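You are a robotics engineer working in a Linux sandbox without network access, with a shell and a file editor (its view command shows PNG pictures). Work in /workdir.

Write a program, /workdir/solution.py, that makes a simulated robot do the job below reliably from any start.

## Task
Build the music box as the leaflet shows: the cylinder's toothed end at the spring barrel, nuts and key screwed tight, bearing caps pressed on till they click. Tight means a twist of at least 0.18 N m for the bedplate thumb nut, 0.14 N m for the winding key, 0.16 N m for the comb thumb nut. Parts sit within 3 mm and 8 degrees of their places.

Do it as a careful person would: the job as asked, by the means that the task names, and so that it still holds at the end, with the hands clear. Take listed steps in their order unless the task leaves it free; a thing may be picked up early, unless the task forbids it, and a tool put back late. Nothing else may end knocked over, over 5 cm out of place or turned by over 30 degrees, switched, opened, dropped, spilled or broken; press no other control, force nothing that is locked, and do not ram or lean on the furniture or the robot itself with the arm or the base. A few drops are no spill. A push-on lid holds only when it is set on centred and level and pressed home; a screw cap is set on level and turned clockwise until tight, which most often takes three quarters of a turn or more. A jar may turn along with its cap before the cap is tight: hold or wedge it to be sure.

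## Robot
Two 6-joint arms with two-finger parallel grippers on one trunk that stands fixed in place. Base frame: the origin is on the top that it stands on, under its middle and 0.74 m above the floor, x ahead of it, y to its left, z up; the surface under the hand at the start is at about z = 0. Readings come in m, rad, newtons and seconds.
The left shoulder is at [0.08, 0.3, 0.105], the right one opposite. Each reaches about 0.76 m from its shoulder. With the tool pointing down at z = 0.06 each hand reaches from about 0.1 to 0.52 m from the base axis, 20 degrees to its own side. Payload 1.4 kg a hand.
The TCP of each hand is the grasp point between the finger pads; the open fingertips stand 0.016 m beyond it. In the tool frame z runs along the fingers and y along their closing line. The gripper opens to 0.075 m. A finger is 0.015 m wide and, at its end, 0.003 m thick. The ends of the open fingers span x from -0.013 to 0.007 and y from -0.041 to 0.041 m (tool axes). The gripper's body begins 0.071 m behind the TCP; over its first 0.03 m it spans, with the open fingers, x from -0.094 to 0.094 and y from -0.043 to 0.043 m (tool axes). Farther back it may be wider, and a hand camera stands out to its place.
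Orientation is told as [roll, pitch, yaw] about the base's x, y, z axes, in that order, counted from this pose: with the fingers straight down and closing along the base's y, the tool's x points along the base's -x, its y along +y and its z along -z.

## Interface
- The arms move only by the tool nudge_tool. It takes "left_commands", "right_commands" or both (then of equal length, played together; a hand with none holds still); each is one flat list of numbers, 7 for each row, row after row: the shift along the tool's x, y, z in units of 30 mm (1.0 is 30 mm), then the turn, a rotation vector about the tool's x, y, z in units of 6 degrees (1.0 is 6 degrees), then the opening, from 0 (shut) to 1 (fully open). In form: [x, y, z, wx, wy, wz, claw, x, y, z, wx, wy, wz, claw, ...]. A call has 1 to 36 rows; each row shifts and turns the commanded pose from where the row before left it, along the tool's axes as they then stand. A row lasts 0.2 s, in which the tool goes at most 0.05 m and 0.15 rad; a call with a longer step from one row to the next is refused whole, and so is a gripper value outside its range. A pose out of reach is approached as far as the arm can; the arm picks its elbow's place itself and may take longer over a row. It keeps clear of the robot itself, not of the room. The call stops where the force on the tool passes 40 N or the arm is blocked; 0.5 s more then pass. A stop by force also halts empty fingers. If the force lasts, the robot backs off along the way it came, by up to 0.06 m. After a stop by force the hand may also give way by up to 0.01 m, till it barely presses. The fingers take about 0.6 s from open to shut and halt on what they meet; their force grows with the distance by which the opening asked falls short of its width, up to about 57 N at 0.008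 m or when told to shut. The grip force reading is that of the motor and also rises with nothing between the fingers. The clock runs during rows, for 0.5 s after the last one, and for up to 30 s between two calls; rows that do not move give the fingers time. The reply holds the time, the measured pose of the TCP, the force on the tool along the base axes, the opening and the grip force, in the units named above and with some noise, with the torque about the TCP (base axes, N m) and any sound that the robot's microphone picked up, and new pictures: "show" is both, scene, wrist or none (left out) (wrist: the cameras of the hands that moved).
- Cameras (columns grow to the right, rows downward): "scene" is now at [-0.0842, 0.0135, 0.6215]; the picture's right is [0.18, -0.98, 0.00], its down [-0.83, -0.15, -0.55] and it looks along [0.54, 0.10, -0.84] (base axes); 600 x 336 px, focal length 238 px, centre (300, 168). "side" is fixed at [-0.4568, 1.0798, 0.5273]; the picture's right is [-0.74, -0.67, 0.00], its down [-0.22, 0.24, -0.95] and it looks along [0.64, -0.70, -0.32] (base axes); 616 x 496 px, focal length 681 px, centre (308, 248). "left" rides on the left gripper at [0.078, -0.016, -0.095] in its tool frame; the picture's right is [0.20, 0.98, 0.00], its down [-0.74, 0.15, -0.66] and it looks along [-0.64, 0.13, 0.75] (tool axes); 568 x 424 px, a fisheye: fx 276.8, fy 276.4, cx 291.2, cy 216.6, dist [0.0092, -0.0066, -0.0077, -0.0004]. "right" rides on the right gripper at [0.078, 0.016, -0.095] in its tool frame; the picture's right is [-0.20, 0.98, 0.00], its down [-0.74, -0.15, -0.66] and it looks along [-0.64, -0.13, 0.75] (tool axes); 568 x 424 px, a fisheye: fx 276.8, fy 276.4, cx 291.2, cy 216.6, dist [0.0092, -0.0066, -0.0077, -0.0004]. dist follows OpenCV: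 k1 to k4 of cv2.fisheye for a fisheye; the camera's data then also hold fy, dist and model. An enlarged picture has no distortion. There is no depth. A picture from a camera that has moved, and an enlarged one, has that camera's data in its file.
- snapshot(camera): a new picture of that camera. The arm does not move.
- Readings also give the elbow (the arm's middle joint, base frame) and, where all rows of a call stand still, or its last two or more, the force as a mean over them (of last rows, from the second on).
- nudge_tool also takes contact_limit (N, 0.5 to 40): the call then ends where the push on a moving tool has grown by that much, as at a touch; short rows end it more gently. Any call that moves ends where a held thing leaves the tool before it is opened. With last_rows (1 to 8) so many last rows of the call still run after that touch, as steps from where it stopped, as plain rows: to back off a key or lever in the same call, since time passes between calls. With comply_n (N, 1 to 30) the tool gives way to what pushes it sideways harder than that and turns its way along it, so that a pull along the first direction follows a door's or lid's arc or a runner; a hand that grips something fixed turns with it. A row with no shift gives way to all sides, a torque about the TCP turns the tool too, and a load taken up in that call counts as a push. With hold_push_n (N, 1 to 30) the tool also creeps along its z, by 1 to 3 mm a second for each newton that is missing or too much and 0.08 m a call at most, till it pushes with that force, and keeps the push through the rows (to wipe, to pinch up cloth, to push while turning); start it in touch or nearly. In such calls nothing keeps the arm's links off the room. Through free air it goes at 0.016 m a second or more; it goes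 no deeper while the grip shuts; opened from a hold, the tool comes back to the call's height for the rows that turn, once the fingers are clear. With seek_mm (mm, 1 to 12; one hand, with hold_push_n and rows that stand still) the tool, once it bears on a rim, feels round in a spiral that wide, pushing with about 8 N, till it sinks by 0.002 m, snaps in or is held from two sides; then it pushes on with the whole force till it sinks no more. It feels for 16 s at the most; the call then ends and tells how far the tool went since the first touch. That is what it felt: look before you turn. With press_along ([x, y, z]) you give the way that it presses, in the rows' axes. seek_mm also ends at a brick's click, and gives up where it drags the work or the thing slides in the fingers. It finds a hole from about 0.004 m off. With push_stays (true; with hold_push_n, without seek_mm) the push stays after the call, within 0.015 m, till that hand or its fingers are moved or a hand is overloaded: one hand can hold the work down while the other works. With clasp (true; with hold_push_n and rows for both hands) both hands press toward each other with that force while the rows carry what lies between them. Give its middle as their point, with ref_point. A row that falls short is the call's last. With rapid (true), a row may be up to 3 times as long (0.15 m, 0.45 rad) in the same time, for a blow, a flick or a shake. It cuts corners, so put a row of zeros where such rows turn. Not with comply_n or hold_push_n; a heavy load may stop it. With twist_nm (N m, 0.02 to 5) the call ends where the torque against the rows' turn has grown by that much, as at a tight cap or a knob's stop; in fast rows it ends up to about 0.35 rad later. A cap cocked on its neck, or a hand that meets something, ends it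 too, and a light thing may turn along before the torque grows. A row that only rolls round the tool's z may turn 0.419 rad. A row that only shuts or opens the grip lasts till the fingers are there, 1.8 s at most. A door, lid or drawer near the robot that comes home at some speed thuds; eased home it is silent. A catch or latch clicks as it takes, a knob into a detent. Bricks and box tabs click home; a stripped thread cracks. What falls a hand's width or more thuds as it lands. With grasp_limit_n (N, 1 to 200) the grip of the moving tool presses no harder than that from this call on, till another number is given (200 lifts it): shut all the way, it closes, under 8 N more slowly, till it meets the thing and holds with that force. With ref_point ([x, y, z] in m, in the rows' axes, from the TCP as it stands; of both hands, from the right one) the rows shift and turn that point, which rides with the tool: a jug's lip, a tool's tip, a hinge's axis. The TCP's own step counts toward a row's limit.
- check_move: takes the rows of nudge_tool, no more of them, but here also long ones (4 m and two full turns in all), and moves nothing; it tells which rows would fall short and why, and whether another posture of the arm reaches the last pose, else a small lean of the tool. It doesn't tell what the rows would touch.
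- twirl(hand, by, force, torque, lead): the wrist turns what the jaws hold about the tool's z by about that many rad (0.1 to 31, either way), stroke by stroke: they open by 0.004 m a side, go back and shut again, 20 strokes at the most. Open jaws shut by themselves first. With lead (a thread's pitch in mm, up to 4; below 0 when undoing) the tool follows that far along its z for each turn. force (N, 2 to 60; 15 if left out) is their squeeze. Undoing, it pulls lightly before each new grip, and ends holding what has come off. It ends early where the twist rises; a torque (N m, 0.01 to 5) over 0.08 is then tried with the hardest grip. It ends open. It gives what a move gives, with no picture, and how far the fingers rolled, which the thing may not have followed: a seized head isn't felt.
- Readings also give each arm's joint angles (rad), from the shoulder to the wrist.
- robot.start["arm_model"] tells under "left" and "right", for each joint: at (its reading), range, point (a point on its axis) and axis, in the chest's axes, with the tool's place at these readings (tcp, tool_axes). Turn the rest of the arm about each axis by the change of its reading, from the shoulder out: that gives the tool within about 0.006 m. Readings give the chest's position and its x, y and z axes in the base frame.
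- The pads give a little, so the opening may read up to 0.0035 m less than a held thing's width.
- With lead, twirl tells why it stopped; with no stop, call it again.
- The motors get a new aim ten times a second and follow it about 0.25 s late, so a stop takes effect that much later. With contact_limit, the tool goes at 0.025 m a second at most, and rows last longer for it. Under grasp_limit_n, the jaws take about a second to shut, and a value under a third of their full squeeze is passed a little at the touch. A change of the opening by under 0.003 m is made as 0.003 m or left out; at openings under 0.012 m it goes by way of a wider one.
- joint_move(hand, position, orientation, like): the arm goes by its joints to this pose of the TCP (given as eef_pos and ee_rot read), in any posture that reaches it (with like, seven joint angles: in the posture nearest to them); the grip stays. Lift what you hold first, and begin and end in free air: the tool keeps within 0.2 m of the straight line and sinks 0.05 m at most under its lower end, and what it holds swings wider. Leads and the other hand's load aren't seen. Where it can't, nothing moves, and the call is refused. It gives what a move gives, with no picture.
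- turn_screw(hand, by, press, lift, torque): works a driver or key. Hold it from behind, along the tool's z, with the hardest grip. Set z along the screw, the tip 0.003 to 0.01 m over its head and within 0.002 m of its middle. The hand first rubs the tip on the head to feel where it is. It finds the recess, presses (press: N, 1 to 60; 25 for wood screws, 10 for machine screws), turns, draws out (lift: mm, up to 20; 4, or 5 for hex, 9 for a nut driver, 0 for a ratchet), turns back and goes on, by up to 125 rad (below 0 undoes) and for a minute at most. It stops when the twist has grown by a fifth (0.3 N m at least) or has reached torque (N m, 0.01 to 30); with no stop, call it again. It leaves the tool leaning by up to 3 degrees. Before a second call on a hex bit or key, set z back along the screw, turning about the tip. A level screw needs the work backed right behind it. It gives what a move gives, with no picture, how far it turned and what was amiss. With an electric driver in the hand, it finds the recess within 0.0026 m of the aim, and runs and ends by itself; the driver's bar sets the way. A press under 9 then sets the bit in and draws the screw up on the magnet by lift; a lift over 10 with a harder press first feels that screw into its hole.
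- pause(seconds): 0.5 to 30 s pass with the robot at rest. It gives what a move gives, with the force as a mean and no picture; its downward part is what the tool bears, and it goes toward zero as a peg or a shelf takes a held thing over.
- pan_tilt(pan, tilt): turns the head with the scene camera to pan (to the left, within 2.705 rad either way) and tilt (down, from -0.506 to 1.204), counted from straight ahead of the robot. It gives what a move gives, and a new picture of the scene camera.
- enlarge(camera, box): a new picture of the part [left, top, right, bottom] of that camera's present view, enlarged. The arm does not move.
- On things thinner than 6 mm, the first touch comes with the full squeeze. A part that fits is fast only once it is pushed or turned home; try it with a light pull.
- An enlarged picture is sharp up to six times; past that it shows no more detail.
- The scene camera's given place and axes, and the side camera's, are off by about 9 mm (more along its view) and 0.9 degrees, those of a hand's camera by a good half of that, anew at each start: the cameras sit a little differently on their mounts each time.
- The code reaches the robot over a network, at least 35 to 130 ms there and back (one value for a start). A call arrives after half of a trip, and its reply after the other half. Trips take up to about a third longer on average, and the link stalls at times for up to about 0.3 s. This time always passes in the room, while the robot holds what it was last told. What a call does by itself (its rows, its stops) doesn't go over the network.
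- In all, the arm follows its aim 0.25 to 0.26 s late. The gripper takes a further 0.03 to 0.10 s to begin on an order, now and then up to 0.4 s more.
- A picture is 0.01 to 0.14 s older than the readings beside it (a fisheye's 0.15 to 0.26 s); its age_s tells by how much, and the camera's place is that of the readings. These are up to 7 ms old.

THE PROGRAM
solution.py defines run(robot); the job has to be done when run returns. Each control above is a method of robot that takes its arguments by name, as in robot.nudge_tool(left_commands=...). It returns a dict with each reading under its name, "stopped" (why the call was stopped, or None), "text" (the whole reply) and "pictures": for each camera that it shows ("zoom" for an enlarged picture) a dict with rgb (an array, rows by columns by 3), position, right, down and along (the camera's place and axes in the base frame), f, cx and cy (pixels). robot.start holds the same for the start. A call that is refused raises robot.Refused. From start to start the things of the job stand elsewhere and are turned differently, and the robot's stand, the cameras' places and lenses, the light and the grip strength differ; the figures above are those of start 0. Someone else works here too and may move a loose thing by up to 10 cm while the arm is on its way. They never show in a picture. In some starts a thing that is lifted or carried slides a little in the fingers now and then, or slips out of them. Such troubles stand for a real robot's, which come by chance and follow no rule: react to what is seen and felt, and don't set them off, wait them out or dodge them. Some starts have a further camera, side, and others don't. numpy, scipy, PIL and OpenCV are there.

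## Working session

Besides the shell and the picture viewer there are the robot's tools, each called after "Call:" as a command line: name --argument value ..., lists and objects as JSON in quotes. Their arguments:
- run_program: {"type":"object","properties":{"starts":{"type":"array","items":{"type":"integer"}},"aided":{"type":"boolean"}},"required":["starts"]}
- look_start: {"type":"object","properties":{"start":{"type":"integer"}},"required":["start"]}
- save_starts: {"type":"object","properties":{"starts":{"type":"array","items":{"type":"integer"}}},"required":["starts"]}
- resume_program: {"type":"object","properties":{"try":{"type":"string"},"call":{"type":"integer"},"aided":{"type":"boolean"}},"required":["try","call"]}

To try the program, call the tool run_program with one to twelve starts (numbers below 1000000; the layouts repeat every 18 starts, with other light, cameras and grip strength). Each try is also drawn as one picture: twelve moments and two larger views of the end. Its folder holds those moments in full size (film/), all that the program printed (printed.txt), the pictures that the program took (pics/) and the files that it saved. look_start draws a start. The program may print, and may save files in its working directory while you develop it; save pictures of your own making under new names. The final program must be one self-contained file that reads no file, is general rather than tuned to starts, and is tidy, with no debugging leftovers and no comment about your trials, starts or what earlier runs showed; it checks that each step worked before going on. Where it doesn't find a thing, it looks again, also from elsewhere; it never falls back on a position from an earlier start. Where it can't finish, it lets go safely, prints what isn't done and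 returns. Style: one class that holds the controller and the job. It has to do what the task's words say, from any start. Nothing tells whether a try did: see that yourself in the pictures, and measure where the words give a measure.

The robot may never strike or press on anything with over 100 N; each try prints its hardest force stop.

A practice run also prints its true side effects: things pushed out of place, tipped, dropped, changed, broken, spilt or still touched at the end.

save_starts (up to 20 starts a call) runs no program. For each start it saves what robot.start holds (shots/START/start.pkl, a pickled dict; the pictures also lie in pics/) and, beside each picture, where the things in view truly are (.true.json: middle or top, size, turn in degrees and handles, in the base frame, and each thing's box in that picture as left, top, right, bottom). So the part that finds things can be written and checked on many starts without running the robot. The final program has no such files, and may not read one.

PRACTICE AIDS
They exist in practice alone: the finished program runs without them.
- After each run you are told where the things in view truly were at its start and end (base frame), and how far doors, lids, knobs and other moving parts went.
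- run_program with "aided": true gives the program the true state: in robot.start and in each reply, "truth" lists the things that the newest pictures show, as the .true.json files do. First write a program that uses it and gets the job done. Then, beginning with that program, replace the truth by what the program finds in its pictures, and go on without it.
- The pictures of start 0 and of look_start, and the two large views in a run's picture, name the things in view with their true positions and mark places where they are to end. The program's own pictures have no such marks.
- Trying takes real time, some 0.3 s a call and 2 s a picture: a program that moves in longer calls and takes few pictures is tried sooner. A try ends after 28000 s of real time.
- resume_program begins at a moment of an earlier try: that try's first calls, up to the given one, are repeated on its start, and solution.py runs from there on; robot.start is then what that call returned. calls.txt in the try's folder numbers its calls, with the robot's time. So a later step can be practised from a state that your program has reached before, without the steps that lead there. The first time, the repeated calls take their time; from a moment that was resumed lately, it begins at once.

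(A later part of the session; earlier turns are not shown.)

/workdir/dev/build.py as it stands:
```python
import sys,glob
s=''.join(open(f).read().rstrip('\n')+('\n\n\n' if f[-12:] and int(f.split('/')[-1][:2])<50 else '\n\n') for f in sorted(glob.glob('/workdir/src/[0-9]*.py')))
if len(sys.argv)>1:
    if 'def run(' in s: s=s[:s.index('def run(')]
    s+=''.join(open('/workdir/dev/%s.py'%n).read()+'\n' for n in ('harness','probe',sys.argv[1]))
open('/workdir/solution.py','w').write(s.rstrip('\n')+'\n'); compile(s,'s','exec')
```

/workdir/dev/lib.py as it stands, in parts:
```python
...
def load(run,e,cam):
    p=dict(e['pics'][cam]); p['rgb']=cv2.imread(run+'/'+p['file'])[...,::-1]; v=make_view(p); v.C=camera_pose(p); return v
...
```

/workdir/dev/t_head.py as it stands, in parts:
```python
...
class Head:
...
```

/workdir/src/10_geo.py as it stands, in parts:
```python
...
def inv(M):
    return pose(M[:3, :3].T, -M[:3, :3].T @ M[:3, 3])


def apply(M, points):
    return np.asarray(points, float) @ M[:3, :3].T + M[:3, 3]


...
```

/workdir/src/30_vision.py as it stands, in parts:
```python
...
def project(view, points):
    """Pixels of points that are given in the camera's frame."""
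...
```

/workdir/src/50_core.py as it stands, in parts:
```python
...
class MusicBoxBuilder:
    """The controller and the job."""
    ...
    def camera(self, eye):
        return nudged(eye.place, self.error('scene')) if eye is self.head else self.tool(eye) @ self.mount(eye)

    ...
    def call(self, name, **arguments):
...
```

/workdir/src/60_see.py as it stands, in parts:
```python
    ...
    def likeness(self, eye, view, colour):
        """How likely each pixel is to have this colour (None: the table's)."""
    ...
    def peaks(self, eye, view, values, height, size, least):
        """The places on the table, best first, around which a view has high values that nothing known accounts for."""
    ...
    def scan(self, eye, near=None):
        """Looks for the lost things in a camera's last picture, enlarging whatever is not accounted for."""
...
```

```bash
cd /workdir && cat src/70_plan.py src/80_act.py src/90_job.py dev/t_plan.py dev/probe.py
```

```text
    # ------------------------------------------------------------------------------------------------ planning

    def first(self, kind):
        return next(thing for thing in self.things if thing.kind == kind)

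    def seats(self, step, thing):
        """All the poses in which a thing would sit right, in its host's frame."""
        return step.seat @ (yaws(24) if step.free else thing.likes)

    def at_rest(self, thing):
        """Where a thing lies, leaving out how far it is tipped."""
        M = self.place_of(thing)
        return pose(resting(thing, M)[:3, :3], M[:3, 3])

    def effort(self, grasps, places, steps):
        """How awkward it is to hold a thing at places, by grasp and by arm, where the hand also has to make each of
        the given steps from there. Infinite where it cannot be done."""
        G = places[..., None, :, :] @ np.array(grasps)
        lowest = (G[..., 2, :3] @ hand_model(40).points.T).min(-1) + G[..., 2, 3]
        usable = (lowest > -0.0008) & (G[..., 2, 2] < -0.5)
        out = np.full((*usable.shape, 2), np.inf)
        G = G[usable]
        for number, arm in enumerate(self.arms.values()):
            joints = [self.joints_for(arm, M) for M in (G, *[move(G) for move in steps])]
            room = np.min([comfort(arm.name, q) for q in joints], axis=0)
            cost = np.where(room > 0.02, 0.1 / room.clip(0.02) + 0.5 * joints[0][:, 4] ** 2 + 6 * (1 + G[:, 2, 2]), np.inf)
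            for _, M in [failure for failure in self.failures if failure[0] is arm]:
                cost += 3 * np.exp(-np.square((G - M)[:, :3] / [0.4, 0.4, 0.4, 0.03]).sum((1, 2)))
            out[usable, number] = cost
        return out.reshape(*usable.shape[:-1], -1)

    def crowding(self, thing, grip, place, seated):
        """A cost that grows as the open hand comes near other things, with the thing held at place."""
        G, world = place @ grip.pose, self.world([thing])
        hand = hand_model(round(min(grip.width + CLEAR, FULL_OPENING) / MM))
        room = min(distance(hand, G, piece.model, piece.place) for piece in world)
        if not seated:
            room = min(room, *[distance(thing.model, place, piece.model, piece.place) + 0.004 for piece in world])
        if room < 0.0002:
            return np.inf
        return max(0, 0.005 / room - 0.5) + max(0, 3 - 100 * distance(hand, G, FIXTURES, at()))

    def seating(self, step, grasps, seats):
        return 1.5 * self.effort(grasps, seats, [lambda G: shifted(G, Z * (step.depth + 0.01))])

    def best_seat(self, arm, step, width):
        """Which of its seats suits the held thing best, as it lies in the fingers; None if none will do."""
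        grip = Record(pose=inv(self.in_hand(arm)), width=width)
        seats = self.place_of(self.first(step.host)) @ self.seats(step, arm.held)
        costs = self.seating(step, [grip.pose], seats)[:, list(self.arms).index(arm.name)]
        costs = [cost + self.crowding(arm.held, grip, seat, True) if np.isfinite(cost) else cost for cost, seat in zip(costs, seats)]
        return int(np.argmin(costs)) if np.isfinite(min(costs)) else None

    def free_places(self, thing):
        """Poses in which a thing could be set down for a while."""
        bare = (cv2.medianBlur(self.table_map.astype(np.float32), 5) > 0.5) & (TABLE[..., 0] > 0.06)
        bare = cv2.distanceTransform(bare.astype(np.uint8), cv2.DIST_L2, 3)
        spots, room = TABLE[::6, ::6].reshape(-1, 3), bare[::6, ::6].ravel() * CELL
        for piece in self.world([thing]):
            room = np.minimum(room, clearance(piece.model.solids, apply(inv(piece.place), spots + 0.008 * Z)))
        out = np.array([np.linalg.norm(spots - arm_foot(hand), axis=1) for hand in SIDE])
        good = (room > 0.6 * thing.model.radius + 0.02) & (out.min(0) > 0.18) & (out.min(0) < 0.46)
        order = np.argsort(-(np.minimum(room, 0.07) + 0.05 * (out.max(0) < 0.5) - 0.1 * np.abs(out.min(0) - 0.33))[good])
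        turns = yaws(1 if len(thing.likes) > 8 and thing.kind != 'cylinder' else 12)
        return [pose(p=spot) @ swing @ rest for spot in spots[good][order[:90]] for swing in turns for rest in thing.rests]

    def plan(self, step, thing, relays=()):
        """The cheapest way from where a thing lies to its seat, as a cost and a list of carries. It may be set down
        at the relays, to be taken up in another way or by the other hand."""
        seats = self.place_of(self.first(step.host)) @ self.seats(step, thing)
        here, below = self.at_rest(thing), resting(thing, self.place_of(thing))
        lying = np.array([here if (here - below)[2, 3] > 0.005 else below, *relays])[:, None] @ thing.likes
        present = [thing.host.grip, Record(pose=inv(self.in_hand(thing.host)))] if thing.state == 'held' else []
        present = [Record(pose=grip.pose, width=present[0].width, final=False) for grip in present]
        holds = [(grip, arm) for grip in present + thing.grips for arm in self.arms.values()]
        places, grasps = [*lying, seats], [grip.pose for grip in present + thing.grips]
        costs = [*self.effort(grasps, lying, [lambda G: G @ at(z=-35), lambda G: shifted(G, 0.012 * Z)]),
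                 self.seating(step, grasps, seats) + [0 if grip.final else np.inf for grip, _ in holds]]
        for cost, place in zip(costs, lying[:, 0, :3, 3]):
            cost += np.linalg.norm(place - lying[0, 0, :3, 3]) + np.linalg.norm(place - seats[0, :3, 3])
        if present:
            costs[0][:] = np.inf
            costs[0][0, list(SIDE).index(thing.host.name):4:2] = CARRY, 0
        least, checked = np.array([cost.min(0) for cost in costs]), {(0, 0, hold) for hold in range(2 * len(present))}
        while True:
            ahead, choices = least[-1], []
            for _ in range(2 if relays else 0):
                onward = least[:-1] + CARRY + ahead
                via = np.vstack([least[:-1] + onward.min(1).clip(None, NO_WAY)[:, None], least[-1]])
                via[0] = np.inf
                ahead, choices = via.min(0), [(via.argmin(0), onward.argmin(1)), *choices]
            total = least[0] + CARRY + ahead
            if not np.isfinite(total.min()):
                return np.inf, []
            hold, start, visits = total.argmin(), 0, []
            for ends, next_holds in [*choices, (np.full(len(holds), len(lying)), None)]:
                visits += [(place, costs[place][:, hold].argmin(), hold) for place in (start, ends[hold])]
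                if ends[hold] == len(lying):
                    break
                start, hold = ends[hold], next_holds[ends[hold]]
            if checked.issuperset(visits):
                return total.min(), [Record(grip=holds[hold][0], arm=holds[hold][1], like=thing.likes[like], variant=variant,
                                            goal=places[end][variant], last=end == len(lying))
                                     for (_, like, hold), (end, variant, _) in zip(visits[::2], visits[1::2])]
            for place, like, hold in set(visits) - checked:
                grip = holds[hold][0]
                costs[place][like, hold] += self.crowding(thing, grip, places[place][like], place == len(lying))
                least[place] = costs[place].min(0)
                checked.add((place, like, hold))

    def choose(self, step):
        """The loose thing to use for a step, and its carries."""
        things = [thing for thing in self.things if thing.kind == step.kind and thing.state == 'loose']
        plans = [(*self.plan(step, thing), thing) for thing in things]
        if min(plan[0] for plan in plans) > 10:
            plans = [(*self.plan(step, thing, self.free_places(thing)), thing) for thing in things]
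        _, carries, thing = min(plans, key=lambda plan: plan[0])
        return thing, carries

    # ------------------------------------------------------------------------------------------------ handling

    def middle(self, thing):
        return apply(self.place_of(thing), thing.model.middle)

    def study(self, arm, thing):
        """Measures a thing in the picture that was just taken, and enlarged."""
        close = self.zoom(arm, self.middle(thing), max(0.00014, thing.model.radius / 260))
        if self.measure(arm, thing, close):
            return True
        self.put(thing, self.place_of(thing), 0.007, 0.1, level=(0.003, 0.01))
        return self.measure(arm, thing, close, 0.6)

    def clear_way(self, arm):
        for other in self.arms.values():
            if other is not arm:
                self.park(other)

    def take(self, thing, carry):
        """Picks a thing up. False if the plan has to be made again."""
        arm, grip = carry.arm, carry.grip
        self.clear_way(arm)
        arm.opening = min(1.0, (grip.width + CLEAR) / FULL_OPENING)
        planned = self.at_rest(thing)
        for back in (75, 32)[int(self.blur(arm, thing) < 0.005):]:
            if not self.travel(arm, self.at_rest(thing) @ carry.like @ grip.pose @ at(z=-back), look=True):
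                return self.failed(arm, planned @ carry.like @ grip.pose)
            if not self.study(arm, thing):
                thing.state = 'lost'
                return False
        goal = self.at_rest(thing) @ carry.like @ grip.pose
        if joint_room(self.joints_for(arm, goal)) < 0:
            return self.failed(arm, goal)
        self.settle(arm, goal @ at(z=-28), within=(0.003, 0.003, 0.005, 0.04, 0.04, 0.04), tries=2)
        hover = self.hover(arm, goal)
        self.drive(arm, self.line_to(arm, hover), 0.5)
        self.settle(arm, hover, 0.013 * Z, (0.0012, 0.0012, 0.002, 0.02, 0.02, 0.03), tries=3)
        self.dip(arm, (self.tool(arm) - goal)[2, 3])
        before = self.tool(arm)
        self.grip(arm, 0)
        if abs(self.width(arm) + 0.0015 - grip.width) > 0.004:
            self.let_go(arm, grip.width)
            return self.failed(arm, goal)
        self.hold(arm, thing, inv(before) @ self.place_of(thing), Record(pose=carry.like @ grip.pose, width=grip.width))
        self.drive(arm, self.line_to(arm, shifted(self.tool(arm), 0.02 * Z)), 0.4, look=True, free=False)
        return self.still_held(arm)

    def failed(self, arm, G):
        """Remembers a pose of the tool that did not work, so that later plans avoid it."""
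        self.failures.append((arm, G))
        return False

    def hold(self, arm, thing, in_hand, grip):
        """Notes that the fingers have centred and squared a thing between them."""
        miss = gap(np.eye(4), in_hand @ grip.pose) * [1, 0, 1, 0, 1, 0]
        thing.host, thing.state, arm.held, arm.grip = arm, 'held', thing, grip
        thing.home = inv(self.mount(arm)) @ nudged(np.eye(4), miss) @ inv(grip.pose)
        self.error(thing.name)[:] = 0
        self.loosen(arm, 1.0)

    def loosen(self, arm, factor):
        """Allows for the held thing to lie differently in the fingers."""
        thing, frame = arm.held, adjoint(arm.grip.pose @ at(z=10))
        thing.home = nudged(thing.home, self.error(thing.name))
        self.believe(thing.name, frame @ spread(0.0015 * factor, 0.0004, 0.0015 * factor, 0.015, 0.025 * factor, 0.015) @ frame.T
                     + spread([0] * 5, thing.wobble))

    def still_held(self, arm, close=None):
        """Measures the held thing in the fingers; gives it up for lost if it is not there."""
        thing = arm.held
        if self.width(arm) > 0.005:
            close = close or self.zoom(arm, self.middle(thing), max(0.00012, thing.model.radius / 260))
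            for factor in (2, 5, None):
                if self.measure(arm, thing, close):
                    return True
                if factor:
                    self.loosen(arm, factor)
        self.put(thing, self.place_of(thing), 0.03, 0.3)
        thing.state, arm.held = 'lost', None
        return False

    def let_go(self, arm, width, back=0.03):
        """Opens the fingers and draws them off."""
        arm.held = None
        self.grip(arm, width + CLEAR)
        self.drive(arm, self.line_to(arm, self.tool(arm) @ at(z=-back / MM)), 0.5, look=True, free=False)

    def seat_pose(self, step, variant):
        return self.place_of(self.first(step.host)) @ self.seats(step, step.thing)[variant]

    def sight(self, arm, step, variant):
        """Measures the held thing and its host in one picture."""
        close = self.zoom(arm, apply(self.seat_pose(step, variant), Z * step.depth), 0.00016)
        hosts = [self.base] + [thing for thing in (self.bedplate, self.first('governor')) if thing.state == 'fitted']
        seen = [self.measure(arm, host, close, 0.4) for host in hosts if host.kind != 'governor' or step.host == 'governor']
        return self.still_held(arm, close) and any(seen)

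    def offset(self, arm, seat):
        """How far the held thing is from its seat, along and about the axes of the room."""
        M = self.place_of(arm.held)
        return np.r_[M[:3, 3] - seat[:3, 3], turn_vector(M[:3, :3] @ seat[:3, :3].T)]

    def shoulder_step(self, arm, depth):
        """The turn of the shoulder that sinks the TCP by depth."""
        G, points, _ = forward(arm.name, arm.q)
        return np.eye(6)[1] * depth / ((G[:3, 3] - points[1]) @ heading(arm.q[0]))

    def hover(self, arm, goal):
        """The pose just over goal from which the shoulder alone leads there; the other joints then stay as they are."""
        return self.tool(arm, self.joints_for(arm, goal) - self.shoulder_step(arm, 0.005))

    def dip(self, arm, depth):
        self.drive(arm, [arm.q + self.shoulder_step(arm, depth)], 0.3, free=False)

    def line_up(self, arm, step, variant, beyond):
        """Holds the part just over its seat, or beyond it as the camera looks, so that the shoulder alone will lower
        it into the mouth. False if that cannot be seen to be so."""
        size = arm.held.model.radius
        within = np.r_[0.0006, 0.0006, 0.0015, [min(0.025, 0.002 / size)] * 2, 0.0007 / size]
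        if len(arm.held.likes) > 8 and arm.held.kind != 'cylinder' or step.free:
            within[5] = 0.08
        for attempt in range(5):
            if not self.sight(arm, step, variant):
                return False
            inside, seat = self.in_hand(arm), self.seat_pose(step, variant)
            aside = beyond * unit((seat - self.camera(arm))[:3, 3] * [1, 1, 0])
            goal, before = self.hover(arm, shifted(seat, aside + Z * (step.depth - 0.001)) @ inv(inside)), arm.q
            miss = self.settle(arm, goal, inside[:3, 3], within)
            if attempt and np.abs(arm.q - before).max() < 0.008 * attempt and miss < 1 + 0.3 * attempt:
                return True
            self.play(arm, [], look=True)
        return miss < 4

    def lower(self, arm, step, variant):
        """Lets the lined-up part down. True if it went as far as it should without force."""
        seat, mouth = self.seat_pose(step, variant), max(step.depth - 0.004, step.stop + 0.002)
        self.dip(arm, self.offset(arm, seat)[2] - max(step.stop - 0.001, step.depth - 0.007))
        if self.offset(arm, seat)[2] > mouth and all(self.bear(arm, arm.held.weight + force, seat) > mouth for force in (3, 6)):
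            return False
        if step.click:
            return True
        arm.push = 0
        goal = shifted(seat, self.offset(arm, seat)[:3] * [0.5, 0.5, 0] + Z * (step.stop - 0.002))
        self.drive(arm, self.line_to(arm, goal @ inv(self.in_hand(arm))), 0.25, free=False)
        return any(self.bear(arm, arm.held.weight + force, seat) < step.stop + 0.002 for force in (3, 6, 9))

    def bear(self, arm, force, seat):
        """Presses the held part down with about force, and gives its height over the seat."""
        arm.push = force
        self.drive(arm, [arm.q], 0.15, free=False)
        return self.offset(arm, seat)[2]

    def press(self, arm, seat):
        """Presses a cap harder and harder until it clicks."""
        for force in (6, 10, 14, 18, 22, 26, 30, 35):
            if self.snapped:
                break
            self.bear(arm, force, seat)
        return self.snapped

    def insert(self, step, carry):
        """Takes the held part to its seat and leaves it there. True if it is seen to sit right."""
        arm, thing, variant = carry.arm, step.thing, self.best_seat(carry.arm, step, carry.grip.width)
        if variant is None or not self.travel(arm, shifted(self.seat_pose(step, variant), Z * (step.depth + 0.01))
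                                              @ inv(self.in_hand(arm)), look=True):
            return False
        for beyond in np.array([0, 0, 1.2, -1.2, 2.4, -2.4]) * MM:
            if not self.line_up(arm, step, variant, beyond):
                return False
            seat = self.seat_pose(step, variant)
            self.snapped = False
            down = self.lower(arm, step, variant) and (not step.click or self.press(arm, seat))
            if arm.push:
                self.bear(arm, thing.weight if down else 0, seat)
            arm.push = 0
            if down:
                break
            self.drive(arm, self.line_to(arm, shifted(seat, Z * (step.depth + 0.012)) @ inv(self.in_hand(arm))), 0.3, True, False)
        else:
            return False
        host = self.first(step.host)
        self.put(thing, shifted(self.seats(step, thing)[variant], Z * step.stop), 0.001, 0.03, host, (0.0015, 0.02))
        self.let_go(arm, carry.grip.width)
        return self.sits(arm, step)

    def sits(self, arm, step, rise=None):
        """Whether the part shows on its seat, or the given height over it, in the picture that was just taken."""
        thing = step.thing
        close = self.zoom(arm, self.middle(thing), max(0.00016, thing.model.radius / 260))
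        for host in (self.base, self.bedplate):
            if host is not thing:
                self.measure(arm, host, close, 0.4)
        if not self.measure(arm, thing, close, 0.4):
            return False
        M = inv(self.place_of(thing.host)) @ self.place_of(thing)
        step.rise = M[2, 3] - step.seat[2, 3]
        swing = np.linalg.norm(M[:3, :3] - self.seats(step, thing)[:, :3, :3], axis=(1, 2)).min() / np.sqrt(2)
        askew = np.linalg.norm(M[:2, 2]) if len(self.seats(step, thing)) > 8 and thing.kind != 'cylinder' else swing
        return np.linalg.norm((M - step.seat)[:2, 3]) < 0.0025 and step.rise < step.stop + 0.002 and askew < 0.14

    def set_down(self, arm, step):
        """Puts the held thing on the table, where it can best be taken up again for a step."""
        thing = arm.held
        for _ in range(4):
            carries = self.plan(step, thing, self.free_places(thing))[1]
            if not carries:
                break
            goal = carries[0].goal @ carries[0].grip.pose
            if self.travel(arm, shifted(goal, 0.014 * Z), look=True):
                if not self.still_held(arm):
                    return
                if self.settle(arm, shifted(goal, 0.008 * Z), within=(0.004, 0.004, 0.003, 0.02, 0.02, 0.06)) < 3:
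                    break
            self.failed(arm, goal)
        self.land(arm)

    def land(self, arm):
        """Lowers the held thing until it rests on what is under it, and lets it go."""
        thing, world, G = arm.held, self.world(), self.tool(arm)
        while (room := self.room(arm, G, world)) > 0.0003:
            G = shifted(G, -room * Z)
        self.drive(arm, self.line_to(arm, shifted(G, -0.003 * Z)), 0.2, free=False)
        if thing.weight:
            self.bear(arm, thing.weight, G)
        arm.push = 0
        self.put(thing, resting(thing, self.place_of(thing)), 0.003, 0.08)
        self.let_go(arm, arm.grip.width)
        if not self.study(arm, thing):
            thing.state = 'lost'

    # ------------------------------------------------------------------------------------------------ screwing

    def turning_pose(self, thing, yaw):
        """The tool on a nut or key, leaning so that the wrist is over the thread."""
        return tool_pose(apply(self.place_of(thing), thing.grips[0].point), yaw, TURNING_LEAN) @ at(z=-13)

    def arc(self, arm, thing):
        """The longest run of yaws, clockwise, through which a hand can turn a thing."""
        toward = np.arctan2(*(self.middle(thing) - arm_foot(arm.name))[1::-1])
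        options, world = toward + np.arange(2.0, -2.01, -0.1), self.world([thing])
        poses = np.array([self.turning_pose(thing, yaw) for yaw in options])
        good = np.minimum(*[comfort(arm.name, self.joints_for(arm, shifted(poses, z * Z))) for z in (0, 0.02)]) > 0.06
        good[good] = [self.room(arm, G, world, thing.grips[0].width + 0.01) > 0.002 for G in poses[good]]
        runs = [list(run) for fine, run in itertools.groupby(range(len(good)), good.__getitem__) if fine]
        return options[max(runs, key=len, default=[])]

    def roll(self, arm, thing, yaws, pace, lift=0.0, **options):
        """Takes the tool round a thing through the yaws, first rising by lift."""
        poses = [shifted(self.turning_pose(thing, yaw), lift * Z) for yaw in yaws]
        if lift:
            self.drive(arm, self.line_to(arm, poses[0]), 0.7, free=False)
        route = self.joints_for(arm, np.array(poses))
        return self.drive(arm, route, pace, free=False, **options, **({'rapid': True} if pace > 1 else {}))

    def yaw_of(self, arm, near):
        G = self.tool(arm)
        return near + np.angle(complex(G[1, 1], -G[0, 1]) * np.exp(-1j * near))

    def twist(self, arm):
        return self.reading[arm.name + '_torque'][2]

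    def stroke_start(self, thing, arc):
        """The yaw at which to grip next: the arc's first, or the first one in line with the wings of the key."""
        if thing.kind != 'key':
            return arc[0]
        wings = np.arctan2(*self.place_of(thing)[1::-1, 0])
        return arc[0] + 0.15 - (arc[0] + 0.15 - wings) % np.pi

    def screw(self, step):
        """Turns a nut or the key home, stroke by stroke. True once it has borne well over its torque on its seat."""
        thing, width = step.thing, step.thing.grips[0].width
        arm, arc = max([(arm, self.arc(arm, thing)) for arm in self.arms.values()], key=lambda pair: len(pair[1]))
        self.clear_way(arm)
        arm.opening, lift, yaw = (width + 0.014) / FULL_OPENING, 0.02 * (thing.kind == 'key'), None
        for stroke in range(int(70 / max(1.0, 0.1 * len(arc)))):
            look, start = lift or stroke % 3 == 0 or step.rise < 0.0015, self.stroke_start(thing, arc)
            if yaw is None:
                self.travel(arm, shifted(self.turning_pose(thing, start), 0.02 * Z), look=True)
            else:
                self.roll(arm, thing, np.linspace(yaw, start, 30), 3, lift, look=look)
            if look:
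                self.put(thing, nudged(thing.home, self.error(thing.name)), 0.0004, 0.15, thing.host, (0.002, 0.01))
                if not self.sits(arm, step):
                    return False
                start = self.stroke_start(thing, arc)
            if lift or yaw is None:
                self.settle(arm, shifted(self.turning_pose(thing, start), 0.02 * Z), within=(0.003, 0.003, 0.005, 0.05, 0.05, 0.1))
                self.drive(arm, self.line_to(arm, self.turning_pose(thing, start)), 0.7)
            self.settle(arm, self.turning_pose(thing, start), within=(0.003, 0.003, 0.002, 0.04, 0.04, 0.2), tries=3)
            self.grip(arm, 0)
            start, near = self.yaw_of(arm, start), step.rise < 0.0012
            end = start - np.pi if lift and start - np.pi > arc[-1] else arc[-1]
            free = self.roll(arm, thing, np.linspace(start, end, 30)[1:], 0.8 if near else 3, twist_nm=0.25)
            tight = near and not free and self.tighten(arm, thing, self.yaw_of(arm, arc.mean()), arc[-1], step.torque + 0.2)
            yaw = self.yaw_of(arm, arc.mean())
            sunk = (start - yaw) / (2 * np.pi) * PITCH
            step.rise, thing.home = step.rise - sunk, nudged(thing.home, self.error(thing.name)) @ at(0, 0, -sunk / MM, yaw - start)
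            self.error(thing.name)[:] = 0
            if tight:
                self.let_go(arm, width - 0.002)
                return True
            self.grip(arm, width + 0.014)
        return False

    def tighten(self, arm, thing, start, end, torque):
        """Turns on in small steps until the wrist has felt torque twice running."""
        felt = []
        for yaw in np.arange(start, end - 0.1, -0.06)[1:14]:
            self.roll(arm, thing, [yaw], 0.6)
            felt.append(self.twist(arm))
            if min(felt[-2:]) > torque and len(felt) > 1:
                self.roll(arm, thing, [self.yaw_of(arm, yaw) + 0.01], 0.6)
                return True
        return False
    # ------------------------------------------------------------------------------------------------ the job

    def do(self, step):
        """Carries out one step of the leaflet. False if it could not be done."""
        for attempt in range(10):
            step.thing, carries = self.choose(step)
            if not self.take(step.thing, carries[0]):
                continue
            if not carries[0].last:
                self.set_down(carries[0].arm, step)
            else:
                return self.insert(step, carries[0]) and (not step.torque or self.screw(step))
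        return False
import sys,os,pickle,json; os.chdir('/tmp'); exec(open('/workdir/solution.py').read())
class R: pass
r=R(); r.start=pickle.load(open('/workdir/shots/13/start.pkl','rb')); s=Dev(r)
s.table_map=pickle.load(open('/workdir/runs/012_start13/state_206.pkl','rb'))['table_map']
B=[e for e in pickle.load(open('/workdir/runs/012_start13/log.pkl','rb')) if 'things' in e][-1]['things']['base'][1]; print(B[:3,3])
s.put(s.base,at(*(B[:2,3]/MM),6,np.arctan2(B[1,0],B[0,0])),0.01,0.02)
use_truth(s,json.load(open('/workdir/shots/13/pics/000_scene.true.json'))['things'])
print([(t.kind,len(t.grips)) for t in s.things])
for step in s.steps:
    th,c=s.choose(step); s.put(th,step.seat,0.001,0.01,s.first(step.host))
print(open('trace.txt').read())
def probe(s,arm,step,variant,extra=0.006,inc=0.003):
    seat=lambda: s.seat_pose(step,variant); off=lambda: s.offset(arm,seat())*1e3
    note('hover',off(),s.force(arm))
    q0=arm.q.copy(); e2=np.eye(6)[1]/s.lever(arm)
    for k in (0.003,0.006,0.009,0.012):
        s.drive(arm,[np.r_[arm.q[0],(q0+e2*k)[1],arm.q[2:]]],0.3,free=False); note(' J2',k,off(),s.force(arm))
def descend(s,arm,step,variant,to,inc=0.003):
    seat=s.seat_pose(step,variant); off=lambda: s.offset(arm,seat)*1e3; z=off()[2]*MM; lat=off()*MM*[1,1,0,0,0,0]
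    while z>to:
        z-=inc; s.drive(arm,[s.joints_for(arm,shifted(seat,lat[:3]+Z*z)@inv(s.in_hand(arm)))],0.3,free=False); note(' down %.1f'%(z*1e3),off(),s.force(arm))

def bring(s,step):
    for _ in range(4):
        thing,carries=s.choose(step); step.thing=thing; c=carries[0]; arm=c.arm
        ok=s.take(thing,c); note('took',ok,s.width(arm),s.force(arm))
        if ok and c.last: break
        if ok: s.set_down(c)
    v=s.best_seat(arm,step,c.grip.width); assert v is not None
    assert s.travel(arm,shifted(s.seat_pose(step,v),Z*(step.depth+0.01))@inv(s.in_hand(arm)),look=True)
    assert s.line_up(arm,step,v); s.cur=(arm,v,c); s.save('lined'); return arm,v
def tyaw(s,arm): return np.arctan2(*(-s.tool(arm)[1::-1,0]))
def creep(s,arm,th,yaw,end,inc,most,word):
    while yaw>end:
        yaw-=inc; q=s.joints_for(arm,s.turning_pose(th,yaw)); rate=(q-s.joints_for(arm,s.turning_pose(th,yaw+0.02)))/0.02
        s.drive(arm,[q],0.6,free=False); tau=(STIFFNESS*(q-arm.q))@rate
        note(' yaw %.2f lag %.0f tau %.2f tz %.2f'%(yaw,(tyaw(s,arm)-yaw)*1e3,tau,s.force(arm)[5]),[t['yaw'] for t in NOW.truth if word in t['name'] and t['centre'][2]>0.03])
        if tau>most or 'crack' in s.reading['text']: return True
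```

```bash
cd /workdir && ls /tmp/rec_* ; python3 - <<'E'
import pickle,glob,numpy as np,collections
R=[r for f in glob.glob('/tmp/rec_*.pkl') for r in pickle.load(open(f,'rb'))]
print(len(R))
K=sorted({r[0] for r in R})
for k in K:
    good=sorted([round(r[2],2) for r in R if r[0]==k and r[1]==k]); bad=sorted([(round(r[2],2),r[1],r[5]) for r in R if r[0]==k and r[1]!=k])[-5:]
    print(k,'GOOD',*good); print('    BAD',*['%.2f %s %s;'%b for b in bad])
E
```

```text
/tmp/rec_038_start10.pkl
/tmp/rec_038_start11[2-6].pkl
2452
barrel GOOD 0.29 0.72 0.8 0.83
    BAD 0.13 none 110; 0.13 none 110; 0.13 none 113; 0.14 cylinder 109; 0.14 none 113;
base GOOD
    BAD 0.56 none 116; 0.57 none 110; 0.60 none 112; 0.61 none 109; 0.64 none 115;
bedplate GOOD 0.46 0.53 0.53 0.57 0.6 0.61 0.62 0.63
    BAD 0.10 none 114; 0.10 none 116; 0.12 none 116; 0.14 none 111; 0.16 none 109;
bedplate nut GOOD 0.17 0.59 0.6 0.61 0.64 0.65 0.67 0.68 0.68 0.69 0.69 0.69 0.71 0.71 0.71 0.71 0.74 0.74
    BAD 0.19 none 113; 0.19 none 116; 0.21 none 111; 0.22 governor 114; 0.24 governor 116;
cap GOOD 0.41 0.6 0.79 0.82 0.83 0.83 0.84 0.89 0.9
    BAD 0.28 bedplate nut 116; 0.28 none 113; 0.30 none 108; 0.31 none 108; 0.49 none 111;
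comb GOOD 0.72 0.8 0.81 0.81 0.85 0.85 0.86 0.88
    BAD 0.27 none 108; 0.29 none 111; 0.29 none 111; 0.29 none 116; 0.51 none 113;
comb nut GOOD 0.58 0.63 0.71 0.72 0.72 0.73 0.77 0.77 0.78 0.78 0.78 0.78 0.78 0.79 0.79 0.8 0.8 0.8
    BAD 0.15 none 111; 0.16 none 113; 0.16 none 113; 0.18 none 109; 0.20 none 110;
cylinder GOOD 0.42 0.48 0.49 0.56 0.61 0.67 0.69 0.73
    BAD 0.20 bedplate 114; 0.20 none 112; 0.24 bedplate 113; 0.25 none 110; 0.27 none 115;
fan GOOD 0.53 0.66 0.66 0.67 0.69 0.7 0.71 0.73 0.74 0.75
    BAD 0.20 none 109; 0.20 none 113; 0.21 none 113; 0.21 none 115; 0.25 none 113;
governor GOOD 0.46 0.47 0.48 0.48 0.5 0.52 0.53 0.54 0.58 0.63
    BAD 0.21 bedplate nut 114; 0.22 bedplate nut 116; 0.25 bedplate nut 108; 0.26 none 113; 0.28 comb 112;
key GOOD 0.11 0.16 0.17 0.21 0.22 0.52 0.55 0.56 0.58 0.6
    BAD 0.24 middle bell 116; 0.24 none 113; 0.27 none 110; 0.28 none 109; 0.29 none 112;
large bell GOOD 0.5 0.72 0.73 0.74 0.74 0.74 0.76 0.77 0.77
    BAD 0.49 middle bell 114; 0.51 middle bell 112; 0.52 middle bell 113; 0.53 middle bell 116; 0.57 middle bell 115;
middle bell GOOD 0.08 0.56 0.64 0.66 0.68 0.68 0.69 0.7 0.71 0.72
    BAD 0.71 large bell 116; 0.73 large bell 115; 0.74 large bell 109; 0.74 large bell 111; 0.74 large bell 114;
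small bell GOOD 0.54 0.56 0.57 0.59 0.61 0.62 0.64 0.66 0.67
    BAD 0.69 middle bell 110; 0.72 middle bell 112; 0.72 middle bell 116; 0.75 middle bell 114; 0.77 middle bell 108;
```

```bash
cd /workdir && python3 dev/build.py x_f && cat > dev/d1.py <<'E'
import sys; sys.argv=sys.argv[:]; exec(open('/workdir/dev/t_head.py').read().split("if __name__")[0])
ims=[]
for d in sys.argv[1:]:
    r=Head('/workdir/runs/'+d); s=MusicBoxBuilder(r); s.lost=lambda: []
    for pan in range(2):
        s.call('pan_tilt'); s.scan(s.head); v=s.head.view; bare=s.likeness(s.head,v,None)
        im=cv2.resize(np.ascontiguousarray(v.rgb[...,::-1]),None,fx=1.5,fy=1.5)
        P=s.peaks(s.head,v,1-bare,0.01,0.022,0.25)
        for k,p in enumerate(project(v,apply(inv(s.camera(s.head)),P))): cv2.circle(im,(int(p[0]*1.5),int(p[1]*1.5)),4,(255,0,255) if k<40 else (255,255,0),1)
        print(len(P)); ims.append(im)
cv2.imwrite('/workdir/dev/m1.png',np.vstack([np.hstack(ims[k:k+2]) for k in range(0,len(ims),2)]))
E
python3 dev/d1.py 038_start111 038_start113
```

```text
68
58
36
44
```

View /workdir/dev/m1.png

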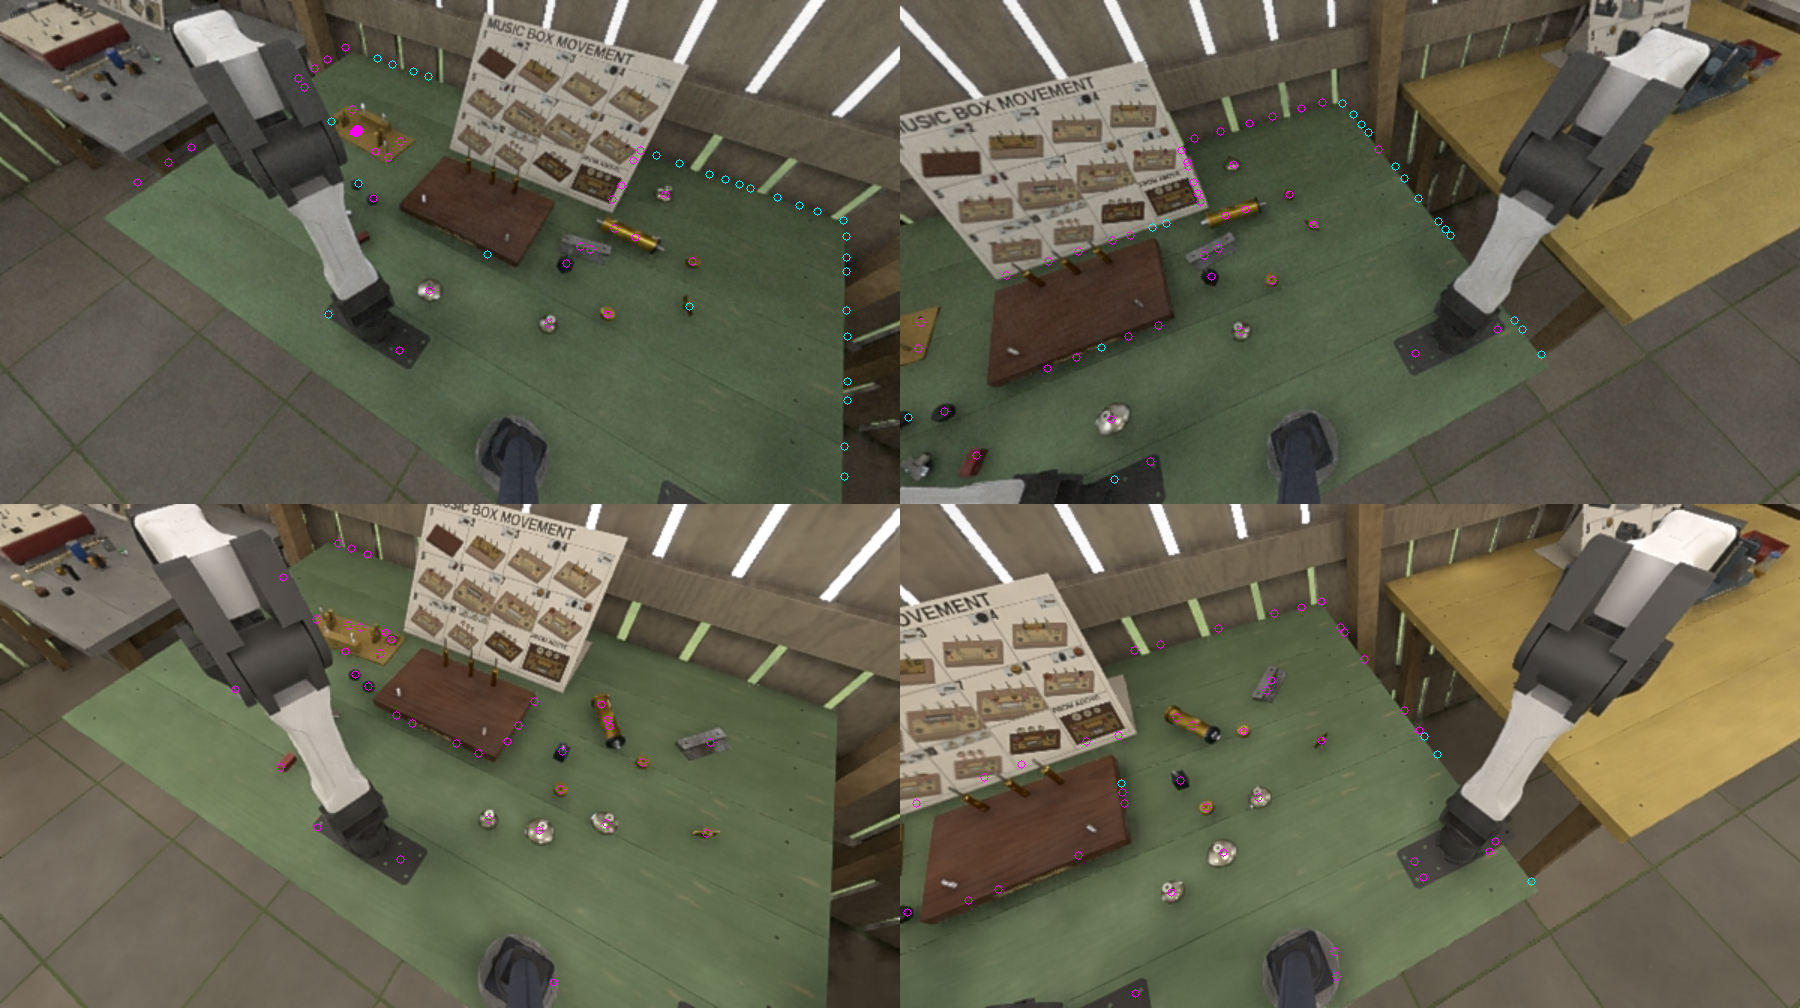

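```bash
cd /workdir && python3 - <<'E'
import pickle,glob,numpy as np,cv2
R=[r for f in sorted(glob.glob('/tmp/rec_*.pkl')) for r in pickle.load(open(f,'rb'))]
B=[r for r in R if 'bell' in r[0] and 'bell' in r[1]]
ims=[]
for r in B[:54]:
    im=cv2.resize(r[4],None,fx=2,fy=2,interpolation=cv2.INTER_NEAREST); cv2.putText(im,'%s on %s %.2f %.2f'%(r[0][0],r[1][0],r[2],r[3]),(2,14),0,0.5,(255,255,255),1); ims.append(im)
cv2.imwrite('dev/m1.png',np.vstack([np.hstack(ims[k:k+9]) for k in range(0,36,9)]))
E
```

```text
(no output)
```

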